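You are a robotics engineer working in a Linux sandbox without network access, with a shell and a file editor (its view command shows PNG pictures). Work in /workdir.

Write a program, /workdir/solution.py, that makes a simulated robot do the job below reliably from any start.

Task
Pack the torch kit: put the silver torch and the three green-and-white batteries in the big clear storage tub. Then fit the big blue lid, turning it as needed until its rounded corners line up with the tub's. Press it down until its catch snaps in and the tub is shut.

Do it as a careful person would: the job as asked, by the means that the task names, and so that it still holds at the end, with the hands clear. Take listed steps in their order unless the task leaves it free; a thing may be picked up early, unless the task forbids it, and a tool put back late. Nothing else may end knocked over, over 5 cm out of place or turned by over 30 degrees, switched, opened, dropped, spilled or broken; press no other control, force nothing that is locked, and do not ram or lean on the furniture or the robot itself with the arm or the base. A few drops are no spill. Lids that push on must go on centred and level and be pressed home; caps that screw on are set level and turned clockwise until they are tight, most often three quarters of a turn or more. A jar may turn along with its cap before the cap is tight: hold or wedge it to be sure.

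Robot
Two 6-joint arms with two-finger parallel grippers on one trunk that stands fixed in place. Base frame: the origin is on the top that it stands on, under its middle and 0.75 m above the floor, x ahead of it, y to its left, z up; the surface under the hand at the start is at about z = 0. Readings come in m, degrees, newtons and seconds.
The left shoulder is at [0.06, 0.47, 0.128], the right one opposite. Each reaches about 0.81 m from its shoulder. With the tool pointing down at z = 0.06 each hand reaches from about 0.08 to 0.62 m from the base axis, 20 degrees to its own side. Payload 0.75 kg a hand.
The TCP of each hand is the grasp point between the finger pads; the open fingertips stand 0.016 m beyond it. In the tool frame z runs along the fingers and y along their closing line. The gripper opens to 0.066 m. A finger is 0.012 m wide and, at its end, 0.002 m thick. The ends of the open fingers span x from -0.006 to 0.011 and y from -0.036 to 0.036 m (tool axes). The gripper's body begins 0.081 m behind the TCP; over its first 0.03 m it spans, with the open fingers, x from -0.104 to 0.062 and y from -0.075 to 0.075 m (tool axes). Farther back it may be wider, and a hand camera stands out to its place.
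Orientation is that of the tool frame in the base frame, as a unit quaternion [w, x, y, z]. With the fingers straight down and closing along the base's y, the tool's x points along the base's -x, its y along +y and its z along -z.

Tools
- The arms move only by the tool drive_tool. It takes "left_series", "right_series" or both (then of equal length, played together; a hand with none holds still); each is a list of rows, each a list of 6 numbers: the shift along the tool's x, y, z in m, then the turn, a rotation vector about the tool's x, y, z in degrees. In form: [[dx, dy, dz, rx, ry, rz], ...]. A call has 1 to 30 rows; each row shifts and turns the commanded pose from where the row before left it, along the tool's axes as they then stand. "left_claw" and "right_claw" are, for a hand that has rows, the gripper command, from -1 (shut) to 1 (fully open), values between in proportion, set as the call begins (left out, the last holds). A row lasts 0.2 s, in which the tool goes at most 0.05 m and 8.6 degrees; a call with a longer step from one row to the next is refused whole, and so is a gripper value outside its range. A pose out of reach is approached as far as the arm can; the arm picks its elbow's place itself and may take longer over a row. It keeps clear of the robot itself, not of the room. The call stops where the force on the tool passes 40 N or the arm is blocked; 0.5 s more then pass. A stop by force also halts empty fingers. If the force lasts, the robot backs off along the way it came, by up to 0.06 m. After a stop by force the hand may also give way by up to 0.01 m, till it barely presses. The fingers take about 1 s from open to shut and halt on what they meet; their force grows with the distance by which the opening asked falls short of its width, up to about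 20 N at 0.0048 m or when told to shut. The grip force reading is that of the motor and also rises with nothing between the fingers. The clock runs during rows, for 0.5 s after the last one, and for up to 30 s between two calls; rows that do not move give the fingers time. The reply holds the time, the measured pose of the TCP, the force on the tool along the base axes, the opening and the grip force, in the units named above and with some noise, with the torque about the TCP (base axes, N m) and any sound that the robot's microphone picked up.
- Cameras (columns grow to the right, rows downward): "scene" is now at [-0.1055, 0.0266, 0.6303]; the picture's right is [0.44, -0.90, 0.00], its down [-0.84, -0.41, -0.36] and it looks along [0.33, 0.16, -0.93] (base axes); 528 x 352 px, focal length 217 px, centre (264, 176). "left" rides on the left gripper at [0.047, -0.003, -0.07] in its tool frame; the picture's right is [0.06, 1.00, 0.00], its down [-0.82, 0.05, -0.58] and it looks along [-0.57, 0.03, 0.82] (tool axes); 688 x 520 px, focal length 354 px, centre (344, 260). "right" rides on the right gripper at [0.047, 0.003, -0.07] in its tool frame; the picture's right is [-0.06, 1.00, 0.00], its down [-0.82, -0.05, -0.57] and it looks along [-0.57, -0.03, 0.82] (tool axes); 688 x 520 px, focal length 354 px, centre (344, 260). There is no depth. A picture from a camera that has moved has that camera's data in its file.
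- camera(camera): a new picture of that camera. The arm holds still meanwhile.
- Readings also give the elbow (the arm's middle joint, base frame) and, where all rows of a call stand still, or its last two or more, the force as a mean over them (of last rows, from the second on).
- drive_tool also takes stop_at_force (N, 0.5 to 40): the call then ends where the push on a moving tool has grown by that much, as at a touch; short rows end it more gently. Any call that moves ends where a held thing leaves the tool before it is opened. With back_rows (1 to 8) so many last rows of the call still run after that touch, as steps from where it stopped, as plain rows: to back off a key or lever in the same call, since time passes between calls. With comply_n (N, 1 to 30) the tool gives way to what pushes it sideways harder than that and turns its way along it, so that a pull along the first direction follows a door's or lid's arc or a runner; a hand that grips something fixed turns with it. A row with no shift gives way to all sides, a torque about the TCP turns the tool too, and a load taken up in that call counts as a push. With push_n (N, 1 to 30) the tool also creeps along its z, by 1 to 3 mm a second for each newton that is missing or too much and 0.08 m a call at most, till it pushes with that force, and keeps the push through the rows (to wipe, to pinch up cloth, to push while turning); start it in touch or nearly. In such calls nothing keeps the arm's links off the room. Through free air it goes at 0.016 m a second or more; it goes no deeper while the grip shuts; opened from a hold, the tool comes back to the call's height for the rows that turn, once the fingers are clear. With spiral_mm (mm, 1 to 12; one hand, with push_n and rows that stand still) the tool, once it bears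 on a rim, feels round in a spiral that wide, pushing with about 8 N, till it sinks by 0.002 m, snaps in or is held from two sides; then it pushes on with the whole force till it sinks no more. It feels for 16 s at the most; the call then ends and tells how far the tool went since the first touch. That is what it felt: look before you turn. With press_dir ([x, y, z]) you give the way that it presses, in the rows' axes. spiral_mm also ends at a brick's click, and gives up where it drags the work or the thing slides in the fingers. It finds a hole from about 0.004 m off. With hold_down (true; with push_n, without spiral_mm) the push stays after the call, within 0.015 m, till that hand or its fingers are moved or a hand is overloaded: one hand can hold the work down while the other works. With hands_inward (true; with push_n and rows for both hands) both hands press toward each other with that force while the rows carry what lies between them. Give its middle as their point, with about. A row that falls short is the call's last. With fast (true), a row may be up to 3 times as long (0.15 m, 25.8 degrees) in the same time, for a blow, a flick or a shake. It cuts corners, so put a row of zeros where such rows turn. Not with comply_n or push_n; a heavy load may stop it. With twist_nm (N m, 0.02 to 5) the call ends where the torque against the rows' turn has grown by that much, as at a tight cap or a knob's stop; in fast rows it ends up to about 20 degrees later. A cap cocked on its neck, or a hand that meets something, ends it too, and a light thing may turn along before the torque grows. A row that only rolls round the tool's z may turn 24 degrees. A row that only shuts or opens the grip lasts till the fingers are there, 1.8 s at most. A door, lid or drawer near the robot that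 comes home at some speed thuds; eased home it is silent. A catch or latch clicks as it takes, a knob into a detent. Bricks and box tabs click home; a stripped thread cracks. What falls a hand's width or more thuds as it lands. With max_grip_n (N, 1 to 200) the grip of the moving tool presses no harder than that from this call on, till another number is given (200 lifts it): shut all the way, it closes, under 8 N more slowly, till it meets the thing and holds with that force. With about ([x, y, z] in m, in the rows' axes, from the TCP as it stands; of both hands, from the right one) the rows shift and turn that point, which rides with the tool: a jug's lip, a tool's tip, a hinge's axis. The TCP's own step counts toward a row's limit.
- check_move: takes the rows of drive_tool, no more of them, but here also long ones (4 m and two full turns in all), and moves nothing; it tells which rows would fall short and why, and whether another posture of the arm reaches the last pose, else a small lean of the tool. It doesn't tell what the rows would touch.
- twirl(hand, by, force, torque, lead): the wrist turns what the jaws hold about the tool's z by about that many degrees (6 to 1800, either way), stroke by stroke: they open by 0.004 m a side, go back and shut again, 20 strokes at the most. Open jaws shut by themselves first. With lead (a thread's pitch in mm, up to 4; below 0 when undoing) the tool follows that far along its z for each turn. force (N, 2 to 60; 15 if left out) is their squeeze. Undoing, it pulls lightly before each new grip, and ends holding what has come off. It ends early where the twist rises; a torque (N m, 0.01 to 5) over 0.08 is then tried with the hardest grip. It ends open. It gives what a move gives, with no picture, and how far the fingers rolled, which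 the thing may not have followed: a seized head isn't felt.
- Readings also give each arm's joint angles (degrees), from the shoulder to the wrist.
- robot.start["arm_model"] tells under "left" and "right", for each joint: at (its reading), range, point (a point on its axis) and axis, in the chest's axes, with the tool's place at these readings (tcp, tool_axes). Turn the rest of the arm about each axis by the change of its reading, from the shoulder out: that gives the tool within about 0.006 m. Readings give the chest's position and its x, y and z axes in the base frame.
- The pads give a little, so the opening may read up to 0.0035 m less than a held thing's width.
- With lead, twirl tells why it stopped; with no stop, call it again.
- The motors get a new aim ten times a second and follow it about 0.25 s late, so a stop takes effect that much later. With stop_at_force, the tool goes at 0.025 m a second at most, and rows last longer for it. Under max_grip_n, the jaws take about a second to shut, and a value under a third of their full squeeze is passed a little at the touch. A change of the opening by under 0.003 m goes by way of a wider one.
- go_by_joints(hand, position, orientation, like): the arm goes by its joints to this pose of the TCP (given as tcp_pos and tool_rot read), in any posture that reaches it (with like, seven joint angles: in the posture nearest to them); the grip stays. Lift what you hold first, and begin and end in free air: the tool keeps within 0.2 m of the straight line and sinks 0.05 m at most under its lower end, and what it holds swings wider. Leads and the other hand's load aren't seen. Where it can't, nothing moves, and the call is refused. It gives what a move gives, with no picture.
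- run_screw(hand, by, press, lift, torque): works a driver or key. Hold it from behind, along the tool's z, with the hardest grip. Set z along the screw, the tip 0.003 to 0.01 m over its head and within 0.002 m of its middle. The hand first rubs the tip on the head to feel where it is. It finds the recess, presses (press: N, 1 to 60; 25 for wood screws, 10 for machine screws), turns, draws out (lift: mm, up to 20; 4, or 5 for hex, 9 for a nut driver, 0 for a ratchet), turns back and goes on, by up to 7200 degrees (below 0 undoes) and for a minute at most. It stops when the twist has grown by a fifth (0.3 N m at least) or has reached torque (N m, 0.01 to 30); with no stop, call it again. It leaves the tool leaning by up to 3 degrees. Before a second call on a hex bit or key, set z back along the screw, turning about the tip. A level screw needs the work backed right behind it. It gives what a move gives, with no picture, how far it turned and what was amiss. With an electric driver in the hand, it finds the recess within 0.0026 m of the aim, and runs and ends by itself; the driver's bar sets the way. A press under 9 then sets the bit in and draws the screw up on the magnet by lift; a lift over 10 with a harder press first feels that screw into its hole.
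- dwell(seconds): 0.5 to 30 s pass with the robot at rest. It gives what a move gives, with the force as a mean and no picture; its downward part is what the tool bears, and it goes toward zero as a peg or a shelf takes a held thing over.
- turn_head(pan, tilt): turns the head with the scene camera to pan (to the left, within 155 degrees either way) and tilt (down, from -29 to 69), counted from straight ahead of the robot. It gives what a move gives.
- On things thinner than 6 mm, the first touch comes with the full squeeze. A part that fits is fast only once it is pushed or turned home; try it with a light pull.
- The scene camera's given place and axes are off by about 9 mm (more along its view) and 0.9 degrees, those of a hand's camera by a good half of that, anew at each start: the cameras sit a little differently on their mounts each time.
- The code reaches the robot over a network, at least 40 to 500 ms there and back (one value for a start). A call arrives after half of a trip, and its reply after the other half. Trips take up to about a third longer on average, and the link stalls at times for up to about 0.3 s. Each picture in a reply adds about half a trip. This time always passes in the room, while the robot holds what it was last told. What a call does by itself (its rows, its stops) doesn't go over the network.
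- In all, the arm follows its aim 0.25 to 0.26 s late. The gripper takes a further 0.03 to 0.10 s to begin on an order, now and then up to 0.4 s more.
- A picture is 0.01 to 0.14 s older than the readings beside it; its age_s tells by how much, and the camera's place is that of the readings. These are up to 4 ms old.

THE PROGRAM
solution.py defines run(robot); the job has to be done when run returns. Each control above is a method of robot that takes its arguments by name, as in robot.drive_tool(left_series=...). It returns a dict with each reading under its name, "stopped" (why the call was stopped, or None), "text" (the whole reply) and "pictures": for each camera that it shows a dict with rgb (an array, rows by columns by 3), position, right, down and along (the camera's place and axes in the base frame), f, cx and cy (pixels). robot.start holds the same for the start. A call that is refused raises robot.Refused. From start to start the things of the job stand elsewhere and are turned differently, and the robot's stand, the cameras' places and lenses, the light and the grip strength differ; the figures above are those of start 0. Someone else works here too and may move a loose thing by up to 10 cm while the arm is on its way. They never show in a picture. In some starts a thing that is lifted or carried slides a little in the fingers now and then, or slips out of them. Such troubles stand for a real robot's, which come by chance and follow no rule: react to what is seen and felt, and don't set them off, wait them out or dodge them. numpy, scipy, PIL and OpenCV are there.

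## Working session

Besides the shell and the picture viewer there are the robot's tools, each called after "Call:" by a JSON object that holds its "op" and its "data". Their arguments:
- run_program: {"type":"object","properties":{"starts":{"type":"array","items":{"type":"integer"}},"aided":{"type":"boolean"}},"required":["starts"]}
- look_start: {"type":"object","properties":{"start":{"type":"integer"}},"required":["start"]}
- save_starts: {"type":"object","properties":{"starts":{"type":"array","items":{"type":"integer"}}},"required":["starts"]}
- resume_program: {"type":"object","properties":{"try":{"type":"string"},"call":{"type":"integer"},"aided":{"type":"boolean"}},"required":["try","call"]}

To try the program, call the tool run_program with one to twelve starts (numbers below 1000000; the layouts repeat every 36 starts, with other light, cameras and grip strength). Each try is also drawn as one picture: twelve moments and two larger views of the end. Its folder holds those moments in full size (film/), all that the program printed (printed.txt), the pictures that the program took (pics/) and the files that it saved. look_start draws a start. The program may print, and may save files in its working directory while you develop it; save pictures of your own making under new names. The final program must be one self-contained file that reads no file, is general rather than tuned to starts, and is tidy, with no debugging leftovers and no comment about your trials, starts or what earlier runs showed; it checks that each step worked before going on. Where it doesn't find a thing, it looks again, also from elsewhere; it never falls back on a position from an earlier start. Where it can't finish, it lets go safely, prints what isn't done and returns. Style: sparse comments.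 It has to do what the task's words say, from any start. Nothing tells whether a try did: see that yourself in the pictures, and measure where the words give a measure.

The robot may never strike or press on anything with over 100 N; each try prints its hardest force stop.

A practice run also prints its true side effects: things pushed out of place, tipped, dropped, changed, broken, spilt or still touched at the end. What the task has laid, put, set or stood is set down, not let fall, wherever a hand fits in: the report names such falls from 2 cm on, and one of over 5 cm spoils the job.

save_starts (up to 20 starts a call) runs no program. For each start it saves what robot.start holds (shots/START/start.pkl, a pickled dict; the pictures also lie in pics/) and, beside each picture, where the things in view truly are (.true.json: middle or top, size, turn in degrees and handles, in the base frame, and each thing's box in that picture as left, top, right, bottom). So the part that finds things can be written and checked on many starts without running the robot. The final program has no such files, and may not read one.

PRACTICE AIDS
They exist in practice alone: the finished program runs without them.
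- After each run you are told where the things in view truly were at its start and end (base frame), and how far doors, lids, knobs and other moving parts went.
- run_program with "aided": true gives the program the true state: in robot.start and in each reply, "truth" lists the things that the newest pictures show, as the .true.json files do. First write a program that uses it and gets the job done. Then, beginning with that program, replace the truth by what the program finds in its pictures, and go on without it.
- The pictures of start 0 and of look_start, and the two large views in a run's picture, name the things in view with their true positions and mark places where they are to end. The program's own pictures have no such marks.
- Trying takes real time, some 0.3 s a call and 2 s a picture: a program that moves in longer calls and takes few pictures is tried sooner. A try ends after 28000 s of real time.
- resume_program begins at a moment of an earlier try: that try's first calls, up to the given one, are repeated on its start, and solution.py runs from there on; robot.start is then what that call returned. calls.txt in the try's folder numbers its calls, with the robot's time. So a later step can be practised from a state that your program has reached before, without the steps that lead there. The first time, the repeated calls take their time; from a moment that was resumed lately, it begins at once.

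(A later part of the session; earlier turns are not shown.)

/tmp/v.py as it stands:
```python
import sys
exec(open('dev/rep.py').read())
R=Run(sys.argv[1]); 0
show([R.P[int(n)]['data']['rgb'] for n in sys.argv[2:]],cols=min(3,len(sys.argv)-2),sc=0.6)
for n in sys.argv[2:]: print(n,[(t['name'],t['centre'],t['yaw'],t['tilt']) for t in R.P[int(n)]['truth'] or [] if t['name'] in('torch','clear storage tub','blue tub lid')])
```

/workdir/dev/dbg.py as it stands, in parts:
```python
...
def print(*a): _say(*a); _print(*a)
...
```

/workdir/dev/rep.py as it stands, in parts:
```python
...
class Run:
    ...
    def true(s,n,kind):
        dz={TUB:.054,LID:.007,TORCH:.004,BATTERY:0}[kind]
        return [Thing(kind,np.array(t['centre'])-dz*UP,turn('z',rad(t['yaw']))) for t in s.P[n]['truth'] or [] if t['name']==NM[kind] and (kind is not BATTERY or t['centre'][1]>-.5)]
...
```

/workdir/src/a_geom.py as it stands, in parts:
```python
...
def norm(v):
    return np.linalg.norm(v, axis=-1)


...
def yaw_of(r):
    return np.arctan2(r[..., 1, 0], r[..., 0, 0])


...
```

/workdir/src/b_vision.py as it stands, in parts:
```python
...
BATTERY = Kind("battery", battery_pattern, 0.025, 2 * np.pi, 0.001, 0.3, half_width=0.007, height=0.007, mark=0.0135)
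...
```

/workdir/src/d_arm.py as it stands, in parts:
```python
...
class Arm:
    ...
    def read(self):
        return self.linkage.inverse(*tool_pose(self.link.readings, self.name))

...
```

```bash
cd /workdir; grep -v "recover\|STOP\|drive trouble\|misfit" runs/033_start5/log.txt | sed -n '5,200p' | cut -c1-190 | grep -v "agreement\|laid\|took"; 
```

```text
[ 161 #56] kit ['torch at [258. 292.  18.] err [8. 8. 0.] yaw -2.3 sc 0.74', 'battery at [143. 338.   7.] err [-1.9  1.2  0. ] yaw 0.2 sc 0.71', 'battery at [ 96. 376.   7.] err [-0.2  2.5  
[ 170 #59]  see l torch at [252. 282.  18.] err [ 2. -2.  0.] yaw -2.2 sc 0.81 el 63
[ 170 #59]  grip left elbow 118 c0.1 lean 7 roll 0 w 0.0294 0.054 place left elbow 63 c0.5 lean 7 roll 0 [259.4  56.2  20.9]
[ 240 #89]  see l battery at [ 95. 376.   7.] err [-1.4  1.7  0. ] yaw 0.7 sc 0.77 el 50
[ 246 #91]  drag? ('left elbow 117 c2.7 lean 42 roll 0', 0.032)
[ 252 #96]  grip left elbow 123 c4.0 lean 29 roll 8 w 0.014 0.036 place left elbow 76 c0.8 lean 20 roll 6 [209.9  37.5  29.4]
[ 265 #100]  see l battery at [ 95. 375.   7.] err [-1.4  1.3  0. ] yaw 0.1 sc 0.75 el 41
[ 283 #110] Setback: stopped in row 1 (left hand): the force on the tool passed its limit at 42 N (the readings are from after the stop); the commanded pose is now the measured one
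[ 292 #116]  see l battery at [ 94. 379.   7.] err [-0.6  0.6  0. ] yaw 0.8 sc 0.74 el 51
[ 299 #118]  drag? ('left elbow 117 c2.9 lean 42 roll 8', 0.032)
[ 312 #122]  shove ('left elbow 119 c0.5 lean 21 roll 0', 'left elbow 124 c1.5 lean 24 roll 12', array([ 62., 332.,  19.]), array([ 61., -21.,   0.]))
[ 316 #125]  see l battery at [143. 337.   7.] err [-2.3 -0.4  0. ] yaw 1.4 sc 0.79 el 58
[ 320 #128]  see l battery at [ 94. 378.   7.] err [-1.4  0.1  0. ] yaw 0.3 sc 0.74 el 54
[ 335 #132]  shove ('left elbow 124 c0.1 lean 14 roll 0', 'left elbow 126 c2.5 lean 27 roll 24', array([ 63., 333.,  21.]), array([ 61., -22.,   0.]))
[ 340 #135]  see l battery at [144. 337.   7.] err [-1.4 -0.1  0. ] yaw 2.0 sc 0.79 el 55
[ 408 #169]  see l battery at [160. 449.   7.] err [0.1 0.2 0. ] yaw 0.5 sc 0.68 el 58
[ 412 #171]  drag? ('left elbow 123 c6.9 lean 31 roll 24', 0.036)
[ 422 #175]  shove ('left elbow 120 c0.9 lean 21 roll 0', 'left elbow 124 c7.5 lean 21 roll 0', array([212., 460.,  17.]), array([-13., -29.,   0.]))
[ 438 #179]  see l battery at [159. 449.   7.] err [-0.7  0.1  0. ] yaw -1.8 sc 0.63 el 58
[ 443 #181]  drag? ('left elbow 123 c6.5 lean 31 roll 24', 0.036)
[ 447 #184]  see l battery at [159. 449.   7.] err [-0.8 -0.4  0. ] yaw -2.3 sc 0.61 el 45
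[ 474 #197]  dragged
[ 479 #200]  see l battery at [110. 373.   7.] err [-1.6  0.4  0. ] yaw -1.7 sc 0.73 el 54
[ 486 #202]  drag? ('left elbow 122 c5.9 lean 41 roll 24', 0.032)
[ 497 #206]  shove ('left elbow 129 c0.2 lean 7 roll 0', 'left elbow 128 c1.1 lean 7 roll 0', array([141., 327.,  17.]), array([-44., -11.,   0.]))
[ 501 #209]  see l battery at [143. 340.   7.] err [0.4 0.2 0. ] yaw 3.1 sc 0.79 el 56
[ 508 #212]  see l battery at [111. 374.   7.] err [-1.4  1.2  0. ] yaw -0.9 sc 0.81 el 80
[ 519 #216]  shove ('left elbow 129 c0.1 lean 7 roll 0', 'left elbow 129 c1.0 lean 7 roll 0', array([142., 329.,  17.]), array([-43., -12.,   0.]))
[ 523 #219]  see l battery at [142. 341.   7.] err [-0.8  0.7  0. ] yaw 1.6 sc 0.79 el 84
[ 587 #252]  see l battery at [ 72. 359.   7.] err [-1.1  0.8  0. ] yaw 0.0 sc 0.83 el 83
[ 593 #254]  drag? ('left elbow 125 c1.5 lean 24 roll 12', 0.032)
[ 593 #255]  grip left elbow 125 c1.3 lean 24 roll 12 w 0.014 0.032 place left elbow 67 c1.1 lean 10 roll 2 [195.7  28.8  30.4]
[ 599 #258]  see l battery at [ 72. 359.   7.] err [-0.5  0.8  0. ] yaw 0.3 sc 0.83 el 74
[ 636 #275]  tub moved 10.0 tub at [235.  58.   0.] err [-2.9  0.1  0. ] yaw 3.5 sc 153.00
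[ 669 #289]  see l battery at [167. 445.   7.] err [0.6 0.4 0. ] yaw 0.4 sc 0.68 el 67
[ 673 #291]  drag? ('left elbow 122 c8.2 lean 31 roll 24', 0.036)
[ 684 #295]  shove ('left elbow 125 c0.2 lean 14 roll 0', 'left elbow 126 c3.3 lean 18 roll 12', array([184., 392.,  19.]), array([40., 52.,  0.]))
[ 688 #298]  see l battery at [143. 341.   7.] err [-1.1 -0.4  0. ] yaw 1.9 sc 0.81 el 82
[ 699 #302]  see l battery at [167. 444.   7.] err [ 1.2 -0.5  0. ] yaw -1.7 sc 0.73 el 57
[ 715 #306]  shove ('left elbow 124 c0.4 lean 14 roll 0', 'left elbow 126 c3.2 lean 18 roll 12', array([183., 390.,  19.]), array([41., 50.,  0.]))
[ 733 #311]  see l battery at [142. 340.   7.] err [-2. -1.  0.] yaw 1.6 sc 0.80 el 55
[ 838 #351]  see l battery at [178. 475.   7.] err [-0.2  0.2 -0. ] yaw -0.1 sc 0.72 el 55
[ 842 #353]  drag? ('left elbow 121 c7.2 lean 41 roll 24', 0.032)
[ 854 #357]  shove ('left elbow 125 c0.2 lean 14 roll 0', 'left elbow 125 c2.3 lean 18 roll 12', array([203., 427.,  19.]), array([14., 29.,  0.]))
[ 858 #360]  see l battery at [141. 341.   7.] err [-0.9 -0.2  0. ] yaw 2.3 sc 0.79 el 72
[ 876 #364]  see l battery at [179. 475.   7.] err [ 1.2 -0.2  0. ] yaw -1.9 sc 0.68 el 58
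[ 889 #368]  shove ('left elbow 124 c1.1 lean 14 roll 0', 'left elbow 125 c1.8 lean 18 roll 12', array([202., 426.,  19.]), array([14., 29.,  0.]))
[ 908 #373]  see l battery at [140. 341.   7.] err [-1.7  0.1  0. ] yaw 1.8 sc 0.81 el 54
[1014 #413]  see l battery at [186. 499.   7.] err [-0.7  0.4  0. ] yaw -1.5 sc 0.83 el 55
[1019 #415]  drag? ('left elbow 121 c5.1 lean 38 roll 16', 0.036)
[1029 #419]  shove ('left elbow 125 c0.6 lean 14 roll 0', 'left elbow 125 c3.8 lean 27 roll 24', array([212., 448.,  21.]), array([15., 28.,  0.]))
[1036 #422]  see l battery at [140. 343.   7.] err [-1.1  0.1  0. ] yaw 1.7 sc 0.80 el 80
[1047 #425]  see l battery at [186. 499.   7.] err [-1.2  0.2  0. ] yaw -0.7 sc 0.64 el 74
[1058 #429]  shove ('left elbow 125 c2.2 lean 14 roll 0', 'left elbow 125 c3.6 lean 27 roll 24', array([213., 448.,  21.]), array([14., 29.,  0.]))
[1070 #433]  see l battery at [140. 343.   7.] err [-0.8 -0.5  0. ] yaw 1.1 sc 0.80 el 55
[1170 #470]  see l battery at [193. 524.   7.] err [-0.6  0.8  0. ] yaw -1.4 sc 0.82 el 50
[1174 #475]  grip left elbow 120 c4.9 lean 41 roll 24 w 0.014 0.032 place left elbow 77 c4.0 lean 14 roll 2 [190.9  57.9  41.5]
[1190 #479]  see l battery at [194. 524.   7.] err [-0.4  1.   0. ] yaw -1.5 sc 0.76 el 60
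[1221 #495] ['heard: thud']
[1221 #495] Setback: stopped in row 9 (left hand): the held thing left the tool; the commanded pose is now the measured one
[1228 #499]  see l battery at [144. 344.   7.] err [-1.1 -0.6  0. ] yaw 1.9 sc 0.82 el 79
[1231 #501]  grip left elbow 127 c0.1 lean 14 roll 0 w 0.014 0.032 place left elbow 68 c0.8 lean 14 roll 0 [236.9   5.5  21. ]
[1236 #504]  see l battery at [145. 345.   7.] err [-0.4 -0.2  0. ] yaw 1.3 sc 0.80 el 84
[1271 #520]  tub moved 8.8 tub at [237.  57.   0.] err [-2.6 -0.9  0. ] yaw -1.0 sc 206.00
[1305 #534]  see l battery at [244. 474.   7.] err [-0.6  1.2  0. ] yaw -1.2 sc 0.56 el 53
[1311 #536]  grip left elbow 126 c2.0 lean 13 roll 12 w 0.014 0.032 place left elbow 82 c0.8 lean 15 roll 14 [236.4  16.   22.7]
[1316 #539]  see l battery at [244. 472.   7.] err [-0.9 -0.5  0. ] yaw -0.5 sc 0.66 el 79
[1377 #565]  tub moved 6.0 tub at [235.  62.  -0.] err [-2.7 -0.3 -0. ] yaw -0.3 sc 125.00
[1377 #565]  stock hidden 0 ['torch at [246.  66.  18.] err [-2.7 -0.9 -4. ] yaw -1.5 sc 0.81', 'battery at [189.  12.   7.] err [-5.8 -1.6 -4. ] yaw -3.5 sc 0.83', 'battery at [292. 100.   
[1377 #565]  pinch right elbow 141 c0.9 lean 18 roll 12 [  -3.7 -122.8   20.6] seat right elbow 81 c0.5 lean 18 roll 11 [  -4.1 -122.8  120.6]
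[1388 #569]  reference [ 0.7 -0.9  0. ] [-0.1  0.2  0.2] 217.0
[1421 #589]  held lid at [ 242. -232.  163.] err [-0.3 -4.1 -0.8] yaw -0.2 sc 110.00 tilt 1 true [1] w 0.0143
[1504 #644] ['heard: snap']
[1504 #644]  press 22 [239.4  60.8 121.1] [-4.4, 8.1, -2.7]
[1521 #650] The tub is shut.
[1521 #650] end rss 469 MB cpu 240 s
```

```bash
cd /workdir; grep -v "recover\|STOP\|drive trouble\|misfit" runs/033_start35/log.txt | sed -n '4,140p' | cut -c1-170 | grep -v "agreement\|laid\|took" | sed -e 's/left elbow/e/g; s/array//g; s/battery at//'; grep -B3 -A2 "in the way" runs/033_start10/log.txt | cut -c1-200;  grep -B3 -A3 "not under" runs/033_start34/log.txt | cut -c1-200
```

```text
[ 149 #54] bearings tub at [206.  19.   0.] err [ 2.8 -0.7  0. ] yaw -0.8 sc 205.00 wall 0.385 [(18, ([261., 402.])), (33, ([284., 576.])), (17, ([257., 40
[ 149 #55] kit [' [126. 225.   7.] err [ 0.7 -0.2  0. ] yaw -1.3 sc 0.70', 'battery at [ 83. 385.   7.] err [2.  1.3 0. ] yaw -0.4 sc 0.66', 'torch at [286. 218
[ 157 #58]  see l torch at [282. 216.  18.] err [ 3. -3.  0.] yaw -3.7 sc 0.75 el 51
[ 157 #58]  grip e 105 c0.3 lean 15 roll 7 w 0.0294 0.054 place e 66 c0.6 lean 15 roll 6 [225.3  12.2  23.3]
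[ 235 #90]  see l  [ 84. 383.   7.] err [ 3.5 -0.9  0. ] yaw -1.2 sc 0.77 el 52
[ 240 #101]  drag? ('e 119 c5.7 lean 41 roll 24', 0.032)
[ 258 #103]  shove ('e 133 c0.5 lean 14 roll 0', 'e 128 c2.6 lean 14 roll 0', ([ 67., 329.,  17.]), ([65.,  1.,  0.]))
[ 263 #106]  see l  [127. 224.   7.] err [ 2.3 -0.7  0. ] yaw -1.5 sc 0.78 el 83
[ 267 #109]  see l  [ 84. 384.   7.] err [ 3.5 -0.2  0. ] yaw -1.3 sc 0.74 el 79
[ 284 #111]  shove ('e 132 c0.3 lean 14 roll 0', 'e 128 c2.7 lean 14 roll 0', ([ 67., 330.,  17.]), ([65.,  1.,  0.]))
[ 295 #115]  see l  [127. 225.   7.] err [2.3 0.2 0. ] yaw -1.4 sc 0.76 el 89
[ 378 #150]  see l  [114. 394.   7.] err [ 4.6 -0.7  0. ] yaw -0.8 sc 0.72 el 57
[ 382 #152]  drag? ('e 116 c5.4 lean 42 roll 8', 0.032)
[ 400 #154]  shove ('e 132 c0.2 lean 14 roll 0', 'e 126 c4.2 lean 14 roll 0', ([161., 354.,  17.]), ([-57., -32.,   0.]))
[ 405 #157]  see l  [129. 224.   7.] err [ 3.4 -0.   0. ] yaw -1.3 sc 0.77 el 88
[ 415 #161]  see l  [112. 395.   7.] err [ 3.4 -0.1  0. ] yaw -1.1 sc 0.74 el 65
[ 437 #163]  shove ('e 132 c0.2 lean 14 roll 0', 'e 127 c4.6 lean 14 roll 0', ([159., 355.,  17.]), ([-57., -31.,   0.]))
[ 446 #167]  see l  [127. 223.   7.] err [ 1.5 -0.9  0. ] yaw -1.3 sc 0.75 el 88
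[ 529 #203]  see l  [ 81. 386.   7.] err [ 3.8 -2.4  0. ] yaw -1.7 sc 0.69 el 62
[ 533 #205]  drag? ('e 122 c5.3 lean 35 roll 8', 0.032)
[ 547 #207]  shove ('e 132 c0.1 lean 14 roll 0', 'e 128 c3.5 lean 14 roll 0', ([ 60., 329.,  17.]), ([65., -4.,  0.]))
[ 556 #210]  see l  [ 79. 387.   7.] err [ 2.4 -0.8  0. ] yaw 0.3 sc 0.68 el 67
[ 561 #216]  drag? ('e 118 c7.5 lean 42 roll 8', 0.032)
[ 572 #220]  see l  [ 80. 387.   7.] err [ 3.5 -1.5  0. ] yaw -0.1 sc 0.66 el 27
[ 603 #236]  dragged
[ 613 #240]  see l  [158. 421.   7.] err [ 4.  -0.2  0. ] yaw -1.3 sc 0.68 el 59
[ 617 #242]  drag? ('e 122 c6.2 lean 29 roll 8', 0.036)
[ 636 #246]  shove ('e 125 c0.7 lean 21 roll 0', 'e 123 c2.4 lean 24 roll 12', ([204., 447.,  19.]), ([ -0., -65.,   0.]))
[ 643 #249]  see l  [ 85. 392.   7.] err [ 3.1 -0.2  0. ] yaw -1.5 sc 0.60 el 57
[ 651 #252]  see l  [158. 423.   7.] err [4.4 1.8 0. ] yaw 0.8 sc 0.63 el 65
[ 651 #252]  shove None
[ 651 #252] Setback: no way to push the battery out
[ 661 #257]  see l  [ 82. 392.   7.] err [0.4 0.5 0. ] yaw 4.7 sc 0.54 el 51
[ 665 #259]  drag? ('e 115 c9.1 lean 50 roll 12', 0.032)
[ 683 #261]  shove ('e 137 c0.4 lean 21 roll 0', 'e 124 c6.3 lean 24 roll 12', ([ 70., 335.,  19.]), ([65.,  8.,  0.]))
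[ 687 #264]  see l  [128. 225.   7.] err [2.9 2.3 0. ] yaw -3.4 sc 0.75 el 50
[ 694 #267]  see l  [ 85. 391.   7.] err [ 2.7 -1.1  0. ] yaw -0.9 sc 0.60 el 59
[ 709 #269]  shove ('e 136 c0.4 lean 21 roll 0', 'e 124 c4.8 lean 24 roll 12', ([ 66., 335.,  19.]), ([65.,  1.,  0.]))
[ 717 #272]  see l  [127. 224.   7.] err [1.9 0.7 0. ] yaw -2.2 sc 0.75 el 46
[ 735 #283] Setback: the fingers did not get to the battery
[ 748 #289]  see l  [158. 421.   7.] err [ 3.9 -0.3  0. ] yaw 1.2 sc 0.67 el 82
[ 752 #291]  drag? ('e 122 c6.6 lean 29 roll 8', 0.036)
[ 766 #293]  shove ('e 137 c0.3 lean 21 roll 0', 'e 123 c2.6 lean 24 roll 12', ([203., 449.,  19.]), ([  2., -65.,   0.]))
[ 771 #296]  see l  [128. 224.   7.] err [2.8 1.4 0. ] yaw -2.1 sc 0.77 el 60
[ 777 #299]  see l  [157. 421.   7.] err [3.3 0.5 0. ] yaw 0.2 sc 0.55 el 50
[ 794 #301]  shove ('e 137 c0.4 lean 21 roll 0', 'e 123 c2.5 lean 24 roll 12', ([203., 449.,  19.]), ([  1., -65.,   0.]))
[ 800 #304]  see l  [127. 224.   7.] err [1.7 0.8 0. ] yaw -2.3 sc 0.75 el 46
[ 878 #339]  see l  [152. 384.   7.] err [ 3.5 -0.1  0. ] yaw -0.6 sc 0.75 el 61
[ 885 #341]  drag? ('e 118 c1.7 lean 28 roll 6', 0.032)
[ 885 #345]  grip e 123 c2.1 lean 21 roll 6 w 0.014 0.032 place e 67 c0.8 lean 21 roll 1 [176.1  -5.3  22.4]
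[ 894 #348]  see l  [151. 384.   7.] err [3.5 0.2 0. ] yaw -0.8 sc 0.73 el 46
[ 952 #375]  see l  [ 85. 392.   7.] err [ 2.7 -0.1  0. ] yaw -2.0 sc 0.59 el 57
[ 956 #378]  drag? ('e 117 c9.4 lean 47 roll 24', 0.032)
[ 975 #380]  shove ('e 131 c0.2 lean 14 roll 0', 'e 129 c5.3 lean 14 roll 0', ([ 68., 335.,  17.]), ([65., -0.,  0.]))
[ 980 #383]  see l  [127. 220.   7.] err [3.7 0.9 0. ] yaw -2.5 sc 0.76 el 82
[ 985 #386]  see l  [ 85. 391.   7.] err [ 2.7 -1.3 -0. ] yaw -1.2 sc 0.62 el 72
[1003 #388]  shove ('e 131 c0.2 lean 14 roll 0', 'e 129 c4.8 lean 14 roll 0', ([ 69., 333.,  17.]), ([65.,  1.,  0.]))
[1014 #392]  see l  [126. 220.   7.] err [2.8 1.  0. ] yaw -2.0 sc 0.76 el 88
[1099 #430]  see l  [109. 400.   7.] err [ 3.5 -0.   0. ] yaw -0.4 sc 0.55 el 49
[1105 #432]  drag? ('e 113 c13.5 lean 57 roll 16', 0.036)
[1123 #434]  shove ('e 131 c0.1 lean 14 roll 0', 'e 127 c3.9 lean 14 roll 0', ([158., 361.,  17.]), ([-52., -40.,   0.]))
[1128 #437]  see l  [126. 218.   7.] err [2.8 0.4 0. ] yaw -2.3 sc 0.79 el 85
[1137 #441]  see l  [109. 399.   7.] err [ 3.7 -0.7  0. ] yaw -0.5 sc 0.55 el 72
[1154 #443]  shove ('e 131 c0.2 lean 14 roll 0', 'e 127 c3.6 lean 14 roll 0', ([158., 360.,  17.]), ([-52., -40.,   0.]))
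[1164 #447]  see l  [125. 218.   7.] err [1.8 0.5 0. ] yaw -2.0 sc 0.77 el 89
[1241 #480]  see l  [ 82. 390.   7.] err [ 3.2 -1.6  0. ] yaw 0.4 sc 0.61 el 58
[1245 #484]  drag? ('e 118 c8.6 lean 44 roll 16', 0.032)
[1260 #486]  shove ('e 131 c0.1 lean 14 roll 0', 'e 129 c5.0 lean 14 roll 0', ([ 65., 333.,  17.]), ([65., -1.,  0.]))
[1265 #489]  see l  [123. 219.   7.] err [ 3.5 -0.1  0. ] yaw -2.0 sc 0.80 el 83
[1274 #493]  see l  [ 82. 392.   7.] err [ 3.2 -0.5  0. ] yaw -0.1 sc 0.61 el 74
[1292 #495]  shove ('e 136 c0.7 lean 21 roll 0', 'e 126 c4.7 lean 21 roll 0', ([ 64., 337.,  17.]), ([65., -1.,  0.]))
[1303 #499]  see l  [122. 220.   7.] err [1.9 0.7 0. ] yaw -2.2 sc 0.75 el 82
[1385 #533]  see l  [111. 400.   7.] err [ 4.5 -1.1  0. ] yaw -0.1 sc 0.53 el 51
[1388 #535]  drag? ('e 107 c14.6 lean 59 roll 24', 0.032)
[1408 #537]  shove ('e 131 c0.1 lean 14 roll 0', 'e 127 c3.7 lean 14 roll 0', ([163., 364.,  17.]), ([-49., -43.,   0.]))
[1413 #540]  see l  [121. 219.   7.] err [2.8 0.2 0. ] yaw -2.4 sc 0.77 el 84
[1421 #543]  see l  [109. 400.   7.] err [ 3.1 -0.7  0. ] yaw 2.2 sc 0.52 el 71
[1443 #545]  shove ('e 135 c0.4 lean 21 roll 0', 'e 123 c3.4 lean 21 roll 0', ([163., 365.,  17.]), ([-47., -44.,   0.]))
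[1451 #548]  see l  [120. 219.   7.] err [2.1 0.  0. ] yaw -1.5 sc 0.74 el 82
[1529 #582]  see l  [ 93. 392.   7.] err [ 2.8 -1.3  0. ] yaw 0.8 sc 0.63 el 57
[1533 #588]  drag? ('e 120 c6.2 lean 38 roll 18', 0.032)
[1551 #590]  shove ('e 135 c0.2 lean 21 roll 0', 'e 125 c5.0 lean 21 roll 0', ([116., 339.,  17.]), ([-32.,  -3.,   0.]))
[1555 #593]  see l  [ 94. 391.   7.] err [ 3.5 -2.   0. ] yaw -0.3 sc 0.65 el 51
[1560 #600]  drag? ('e 119 c5.8 lean 38 roll 18', 0.032)
[1567 #603]  see l  [ 93. 391.   7.] err [ 2.8 -1.7  0. ] yaw 0.4 sc 0.60 el 32
[1578 #608] Setback: stopped in row 4 (left hand): the force on the tool passed its limit at 41 N (the readings are from after the stop); the commanded pose is now the me
[1591 #613]  see l  [ 93. 391.   7.] err [ 3.  -1.7 -0. ] yaw -0.1 sc 0.63 el 65
[1595 #619]  drag? ('e 120 c6.0 lean 38 roll 18', 0.032)
[1617 #621]  shove ('e 135 c0.2 lean 21 roll 0', 'e 125 c5.0 lean 21 roll 0', ([115., 338.,  17.]), ([-32.,  -3.,   0.]))
[1620 #624]  see l  [ 93. 391.   7.] err [ 3. -2.  0.] yaw 0.4 sc 0.64 el 61
[1625 #630]  drag? ('e 120 c6.0 lean 38 roll 18', 0.032)
[1632 #633]  see l  [ 93. 391.   7.] err [ 2.8 -1.7  0. ] yaw 0.9 sc 0.60 el 31
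[1643 #637] Setback: stopped in row 4 (left hand): the force on the tool passed its limit at 45 N (the readings are from after the stop); the commanded pose is now the me
[1655 #642]  see l  [ 93. 392.   7.] err [ 2.8 -1.3  0. ] yaw 0.3 sc 0.63 el 50
[1659 #646]  drag? ('e 118 c5.5 lean 41 roll 24', 0.032)
[1678 #648]  shove ('e 135 c0.2 lean 21 roll 0', 'e 126 c5.1 lean 21 roll 0', ([115., 339.,  17.]), ([-32.,  -3.,   0.]))
[1687 #651]  see l  [ 92. 393.   7.] err [ 2.4 -0.2  0. ] yaw -0.1 sc 0.60 el 55
[1693 #656]  drag? ('e 119 c6.6 lean 41 roll 24', 0.032)
[1702 #660]  see l  [ 93. 392.   7.] err [ 2.6 -0.7  0. ] yaw -0.5 sc 0.59 el 30
[1734 #676]  dragged
[1741 #679]  see l  [104. 361.   7.] err [ 2.4 -0.6  0. ] yaw -0.4 sc 0.84 el 67
[1747 #681]  drag? ('e 122 c1.1 lean 27 roll 0', 0.032)
[1747 #685]  grip e 126 c1.1 lean 21 roll 6 w 0.014 0.032 place e 59 c1.3 lean 11 roll 3 [246.1  58.3  28.6]
[1758 #688]  see l  [105. 362.   7.] err [ 2.8 -0.3  0. ] yaw 0.1 sc 0.81 el 81
[1814 #713]  see l  [121. 217.   7.] err [ 3.1 -0.3  0. ] yaw -2.2 sc 0.77 el 67
[1814 #713]  grip e 124 c0.2 lean 7 roll 0 w 0.014 0.032 place e 62 c1.3 lean 16 roll 14 [205.9 -38.4  22.4]
[1822 #716]  see l  [120. 217.   7.] err [ 2.4 -0.3  0. ] yaw -2.3 sc 0.76 el 64
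[1849 #731]  tub moved 5.6 tub at [208.  20.   0.] err [ 3.1 -1.7  0. ] yaw -3.0 sc 162.00
[ 237 #90]  grip left elbow 97 c1.9 lean 35 roll 6 w 0.014 0.032 place left elbow 43 c3.0 lean 21 roll 14 [334.8 -76.8  36.4]
[ 249 #93]  see l battery at [292. 258.   7.] err [-0.9 -1.9  0. ] yaw 1.0 sc 0.69 el 65
[ 268 #103]  took w 0.0129 from-plan [ 1.6 -2.6 -0.4] battery at [271. 228.  58.] err [-2.1 -1.9 -0.6] yaw -0.1 sc 0.67
[ 300 #114] Setback: something is in the way
[ 300 #114] recover
[ 329 #122]  laid pos-plan [ 1.9 -1.5 -0. ] lean 36 F [-6.0, 7.9, 11.5]
--
[ 409 #160]  grip left elbow 94 c0.1 lean 7 roll 0 w 0.014 0.032 place left elbow 44 c3.5 lean 22 roll 21 [338.8 -84.8  22.8]
[ 421 #163]  see l battery at [214. 130.   7.] err [-1.6 -1.9  0. ] yaw 0.5 sc 0.77 el 79
[ 441 #175]  took w 0.0132 from-plan [-1.6  1.5  0.9] battery at [221. 133.  59.] err [-3.1 -2.   1.3] yaw 0.4 sc 0.77
[ 464 #188] Setback: something is in the way
[ 464 #188] recover
[ 482 #194]  laid pos-plan [-0.4 -0.3 -0.1] lean 7 F [-1.0, 2.3, 11.8]
[ 178 #64]  see r torch at [288.  38.  18.] err [7.7 1.  0. ] yaw 1.2 sc 0.76 el 68
[ 178 #64]  grip right elbow 59 c0.6 lean 22 roll 21 w 0.0294 0.054 place right elbow 77 c0.3 lean 9 roll 6 [ 311.6 -151.8   27.1]
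[ 188 #67]  agreement -0.01
[ 188 #67] Setback: the torch is not under the hand
[ 188 #67] recover
[ 211 #75]  see l torch at [288.  78.  18.] err [ 2.7 -9.   0. ] yaw 0.6 sc 0.77 el 59
[ 211 #75]  grip right elbow 60 c0.7 lean 22 roll 7 w 0.0294 0.054 place right elbow 96 c0.5 lean 21 roll 3 [ 311.5 -151.    23.4]
```

```bash
cd /workdir; cat > dev/trk.py <<'EOF'
exec(open('dev/rep.py').read())
for run in sys.argv[1:]:
    R=Run(run); last=[]; print(run)
    for n,p in R.P.items():
        for t in R.true(n,BATTERY):
            k=(round(t.p[0]*1e3),round(t.p[1]*1e3),round(np.degrees(yaw_of(t.r))))
            if norm(t.p[:2]-[.06,.47])<0.16 and t.p[2]<0.012 and not any(abs(k[0]-l[0])+abs(k[1]-l[1])<2 and abs(k[2]-l[2])<3 for l in last): print('  ',n,k); last.append(k)
EOF
python dev/trk.py 033_start35 033_start1 033_start5 033_start0; python /tmp/v.py 033_start35 109 150 220 252 533 660
```

```text
033_start35
   4 (154, 421, 37)
   4 (81, 384, -94)
   150 (109, 395, -39)
   203 (77, 388, -98)
   240 (82, 392, -94)
   339 (148, 384, -21)
   430 (105, 400, -46)
   480 (79, 392, -97)
   533 (106, 401, -43)
   582 (90, 393, -79)
   679 (102, 362, -78)
033_start1
   4 (47, 389, 8)
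   4 (184, 393, 54)
   158 (71, 393, 18)
033_start5
   4 (96, 374, 59)
   4 (145, 337, -82)
   4 (160, 449, 52)
   116 (95, 378, 64)
   169 (112, 373, 112)
   169 (143, 340, -82)
   200 (166, 445, 66)
   252 (73, 358, 111)
   252 (144, 341, -80)
   351 (142, 341, -79)
   351 (178, 475, 79)
   413 (141, 343, -77)
   413 (187, 499, 78)
   470 (145, 345, -78)
   470 (194, 523, 79)
033_start0
   4 (58, 320, -109)
   4 (156, 462, 139)
   118 (181, 476, 166)
109 [('torch', [0.209, 0.023, 0.026], 135.0, 0), ('clear storage tub', [0.205, 0.022, 0.054], -90.0, 0), ('blue tub lid', [0.203, -0.27, 0.007], -90.0, 0)]
150 [('torch', [0.209, 0.023, 0.026], 135.0, 0), ('clear storage tub', [0.205, 0.022, 0.054], -90.0, 0), ('blue tub lid', [0.203, -0.27, 0.007], -90.0, 0)]
220 [('torch', [0.209, 0.023, 0.026], 135.0, 0), ('clear storage tub', [0.205, 0.022, 0.054], -90.0, 0), ('blue tub lid', [0.203, -0.27, 0.007], -90.0, 0)]
252 [('torch', [0.209, 0.023, 0.026], 135.0, 0), ('clear storage tub', [0.205, 0.022, 0.054], -90.0, 0), ('blue tub lid', [0.203, -0.27, 0.007], -90.0, 0)]
533 [('torch', [0.21, 0.023, 0.026], 135.0, 0), ('clear storage tub', [0.205, 0.022, 0.054], -90.0, 0), ('blue tub lid', [0.203, -0.27, 0.007], -90.0, 0)]
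660 [('torch', [0.21, 0.023, 0.026], 135.0, 0), ('clear storage tub', [0.205, 0.022, 0.054], -90.0, 0), ('blue tub lid', [0.203, -0.27, 0.007], -90.0, 0)]
```

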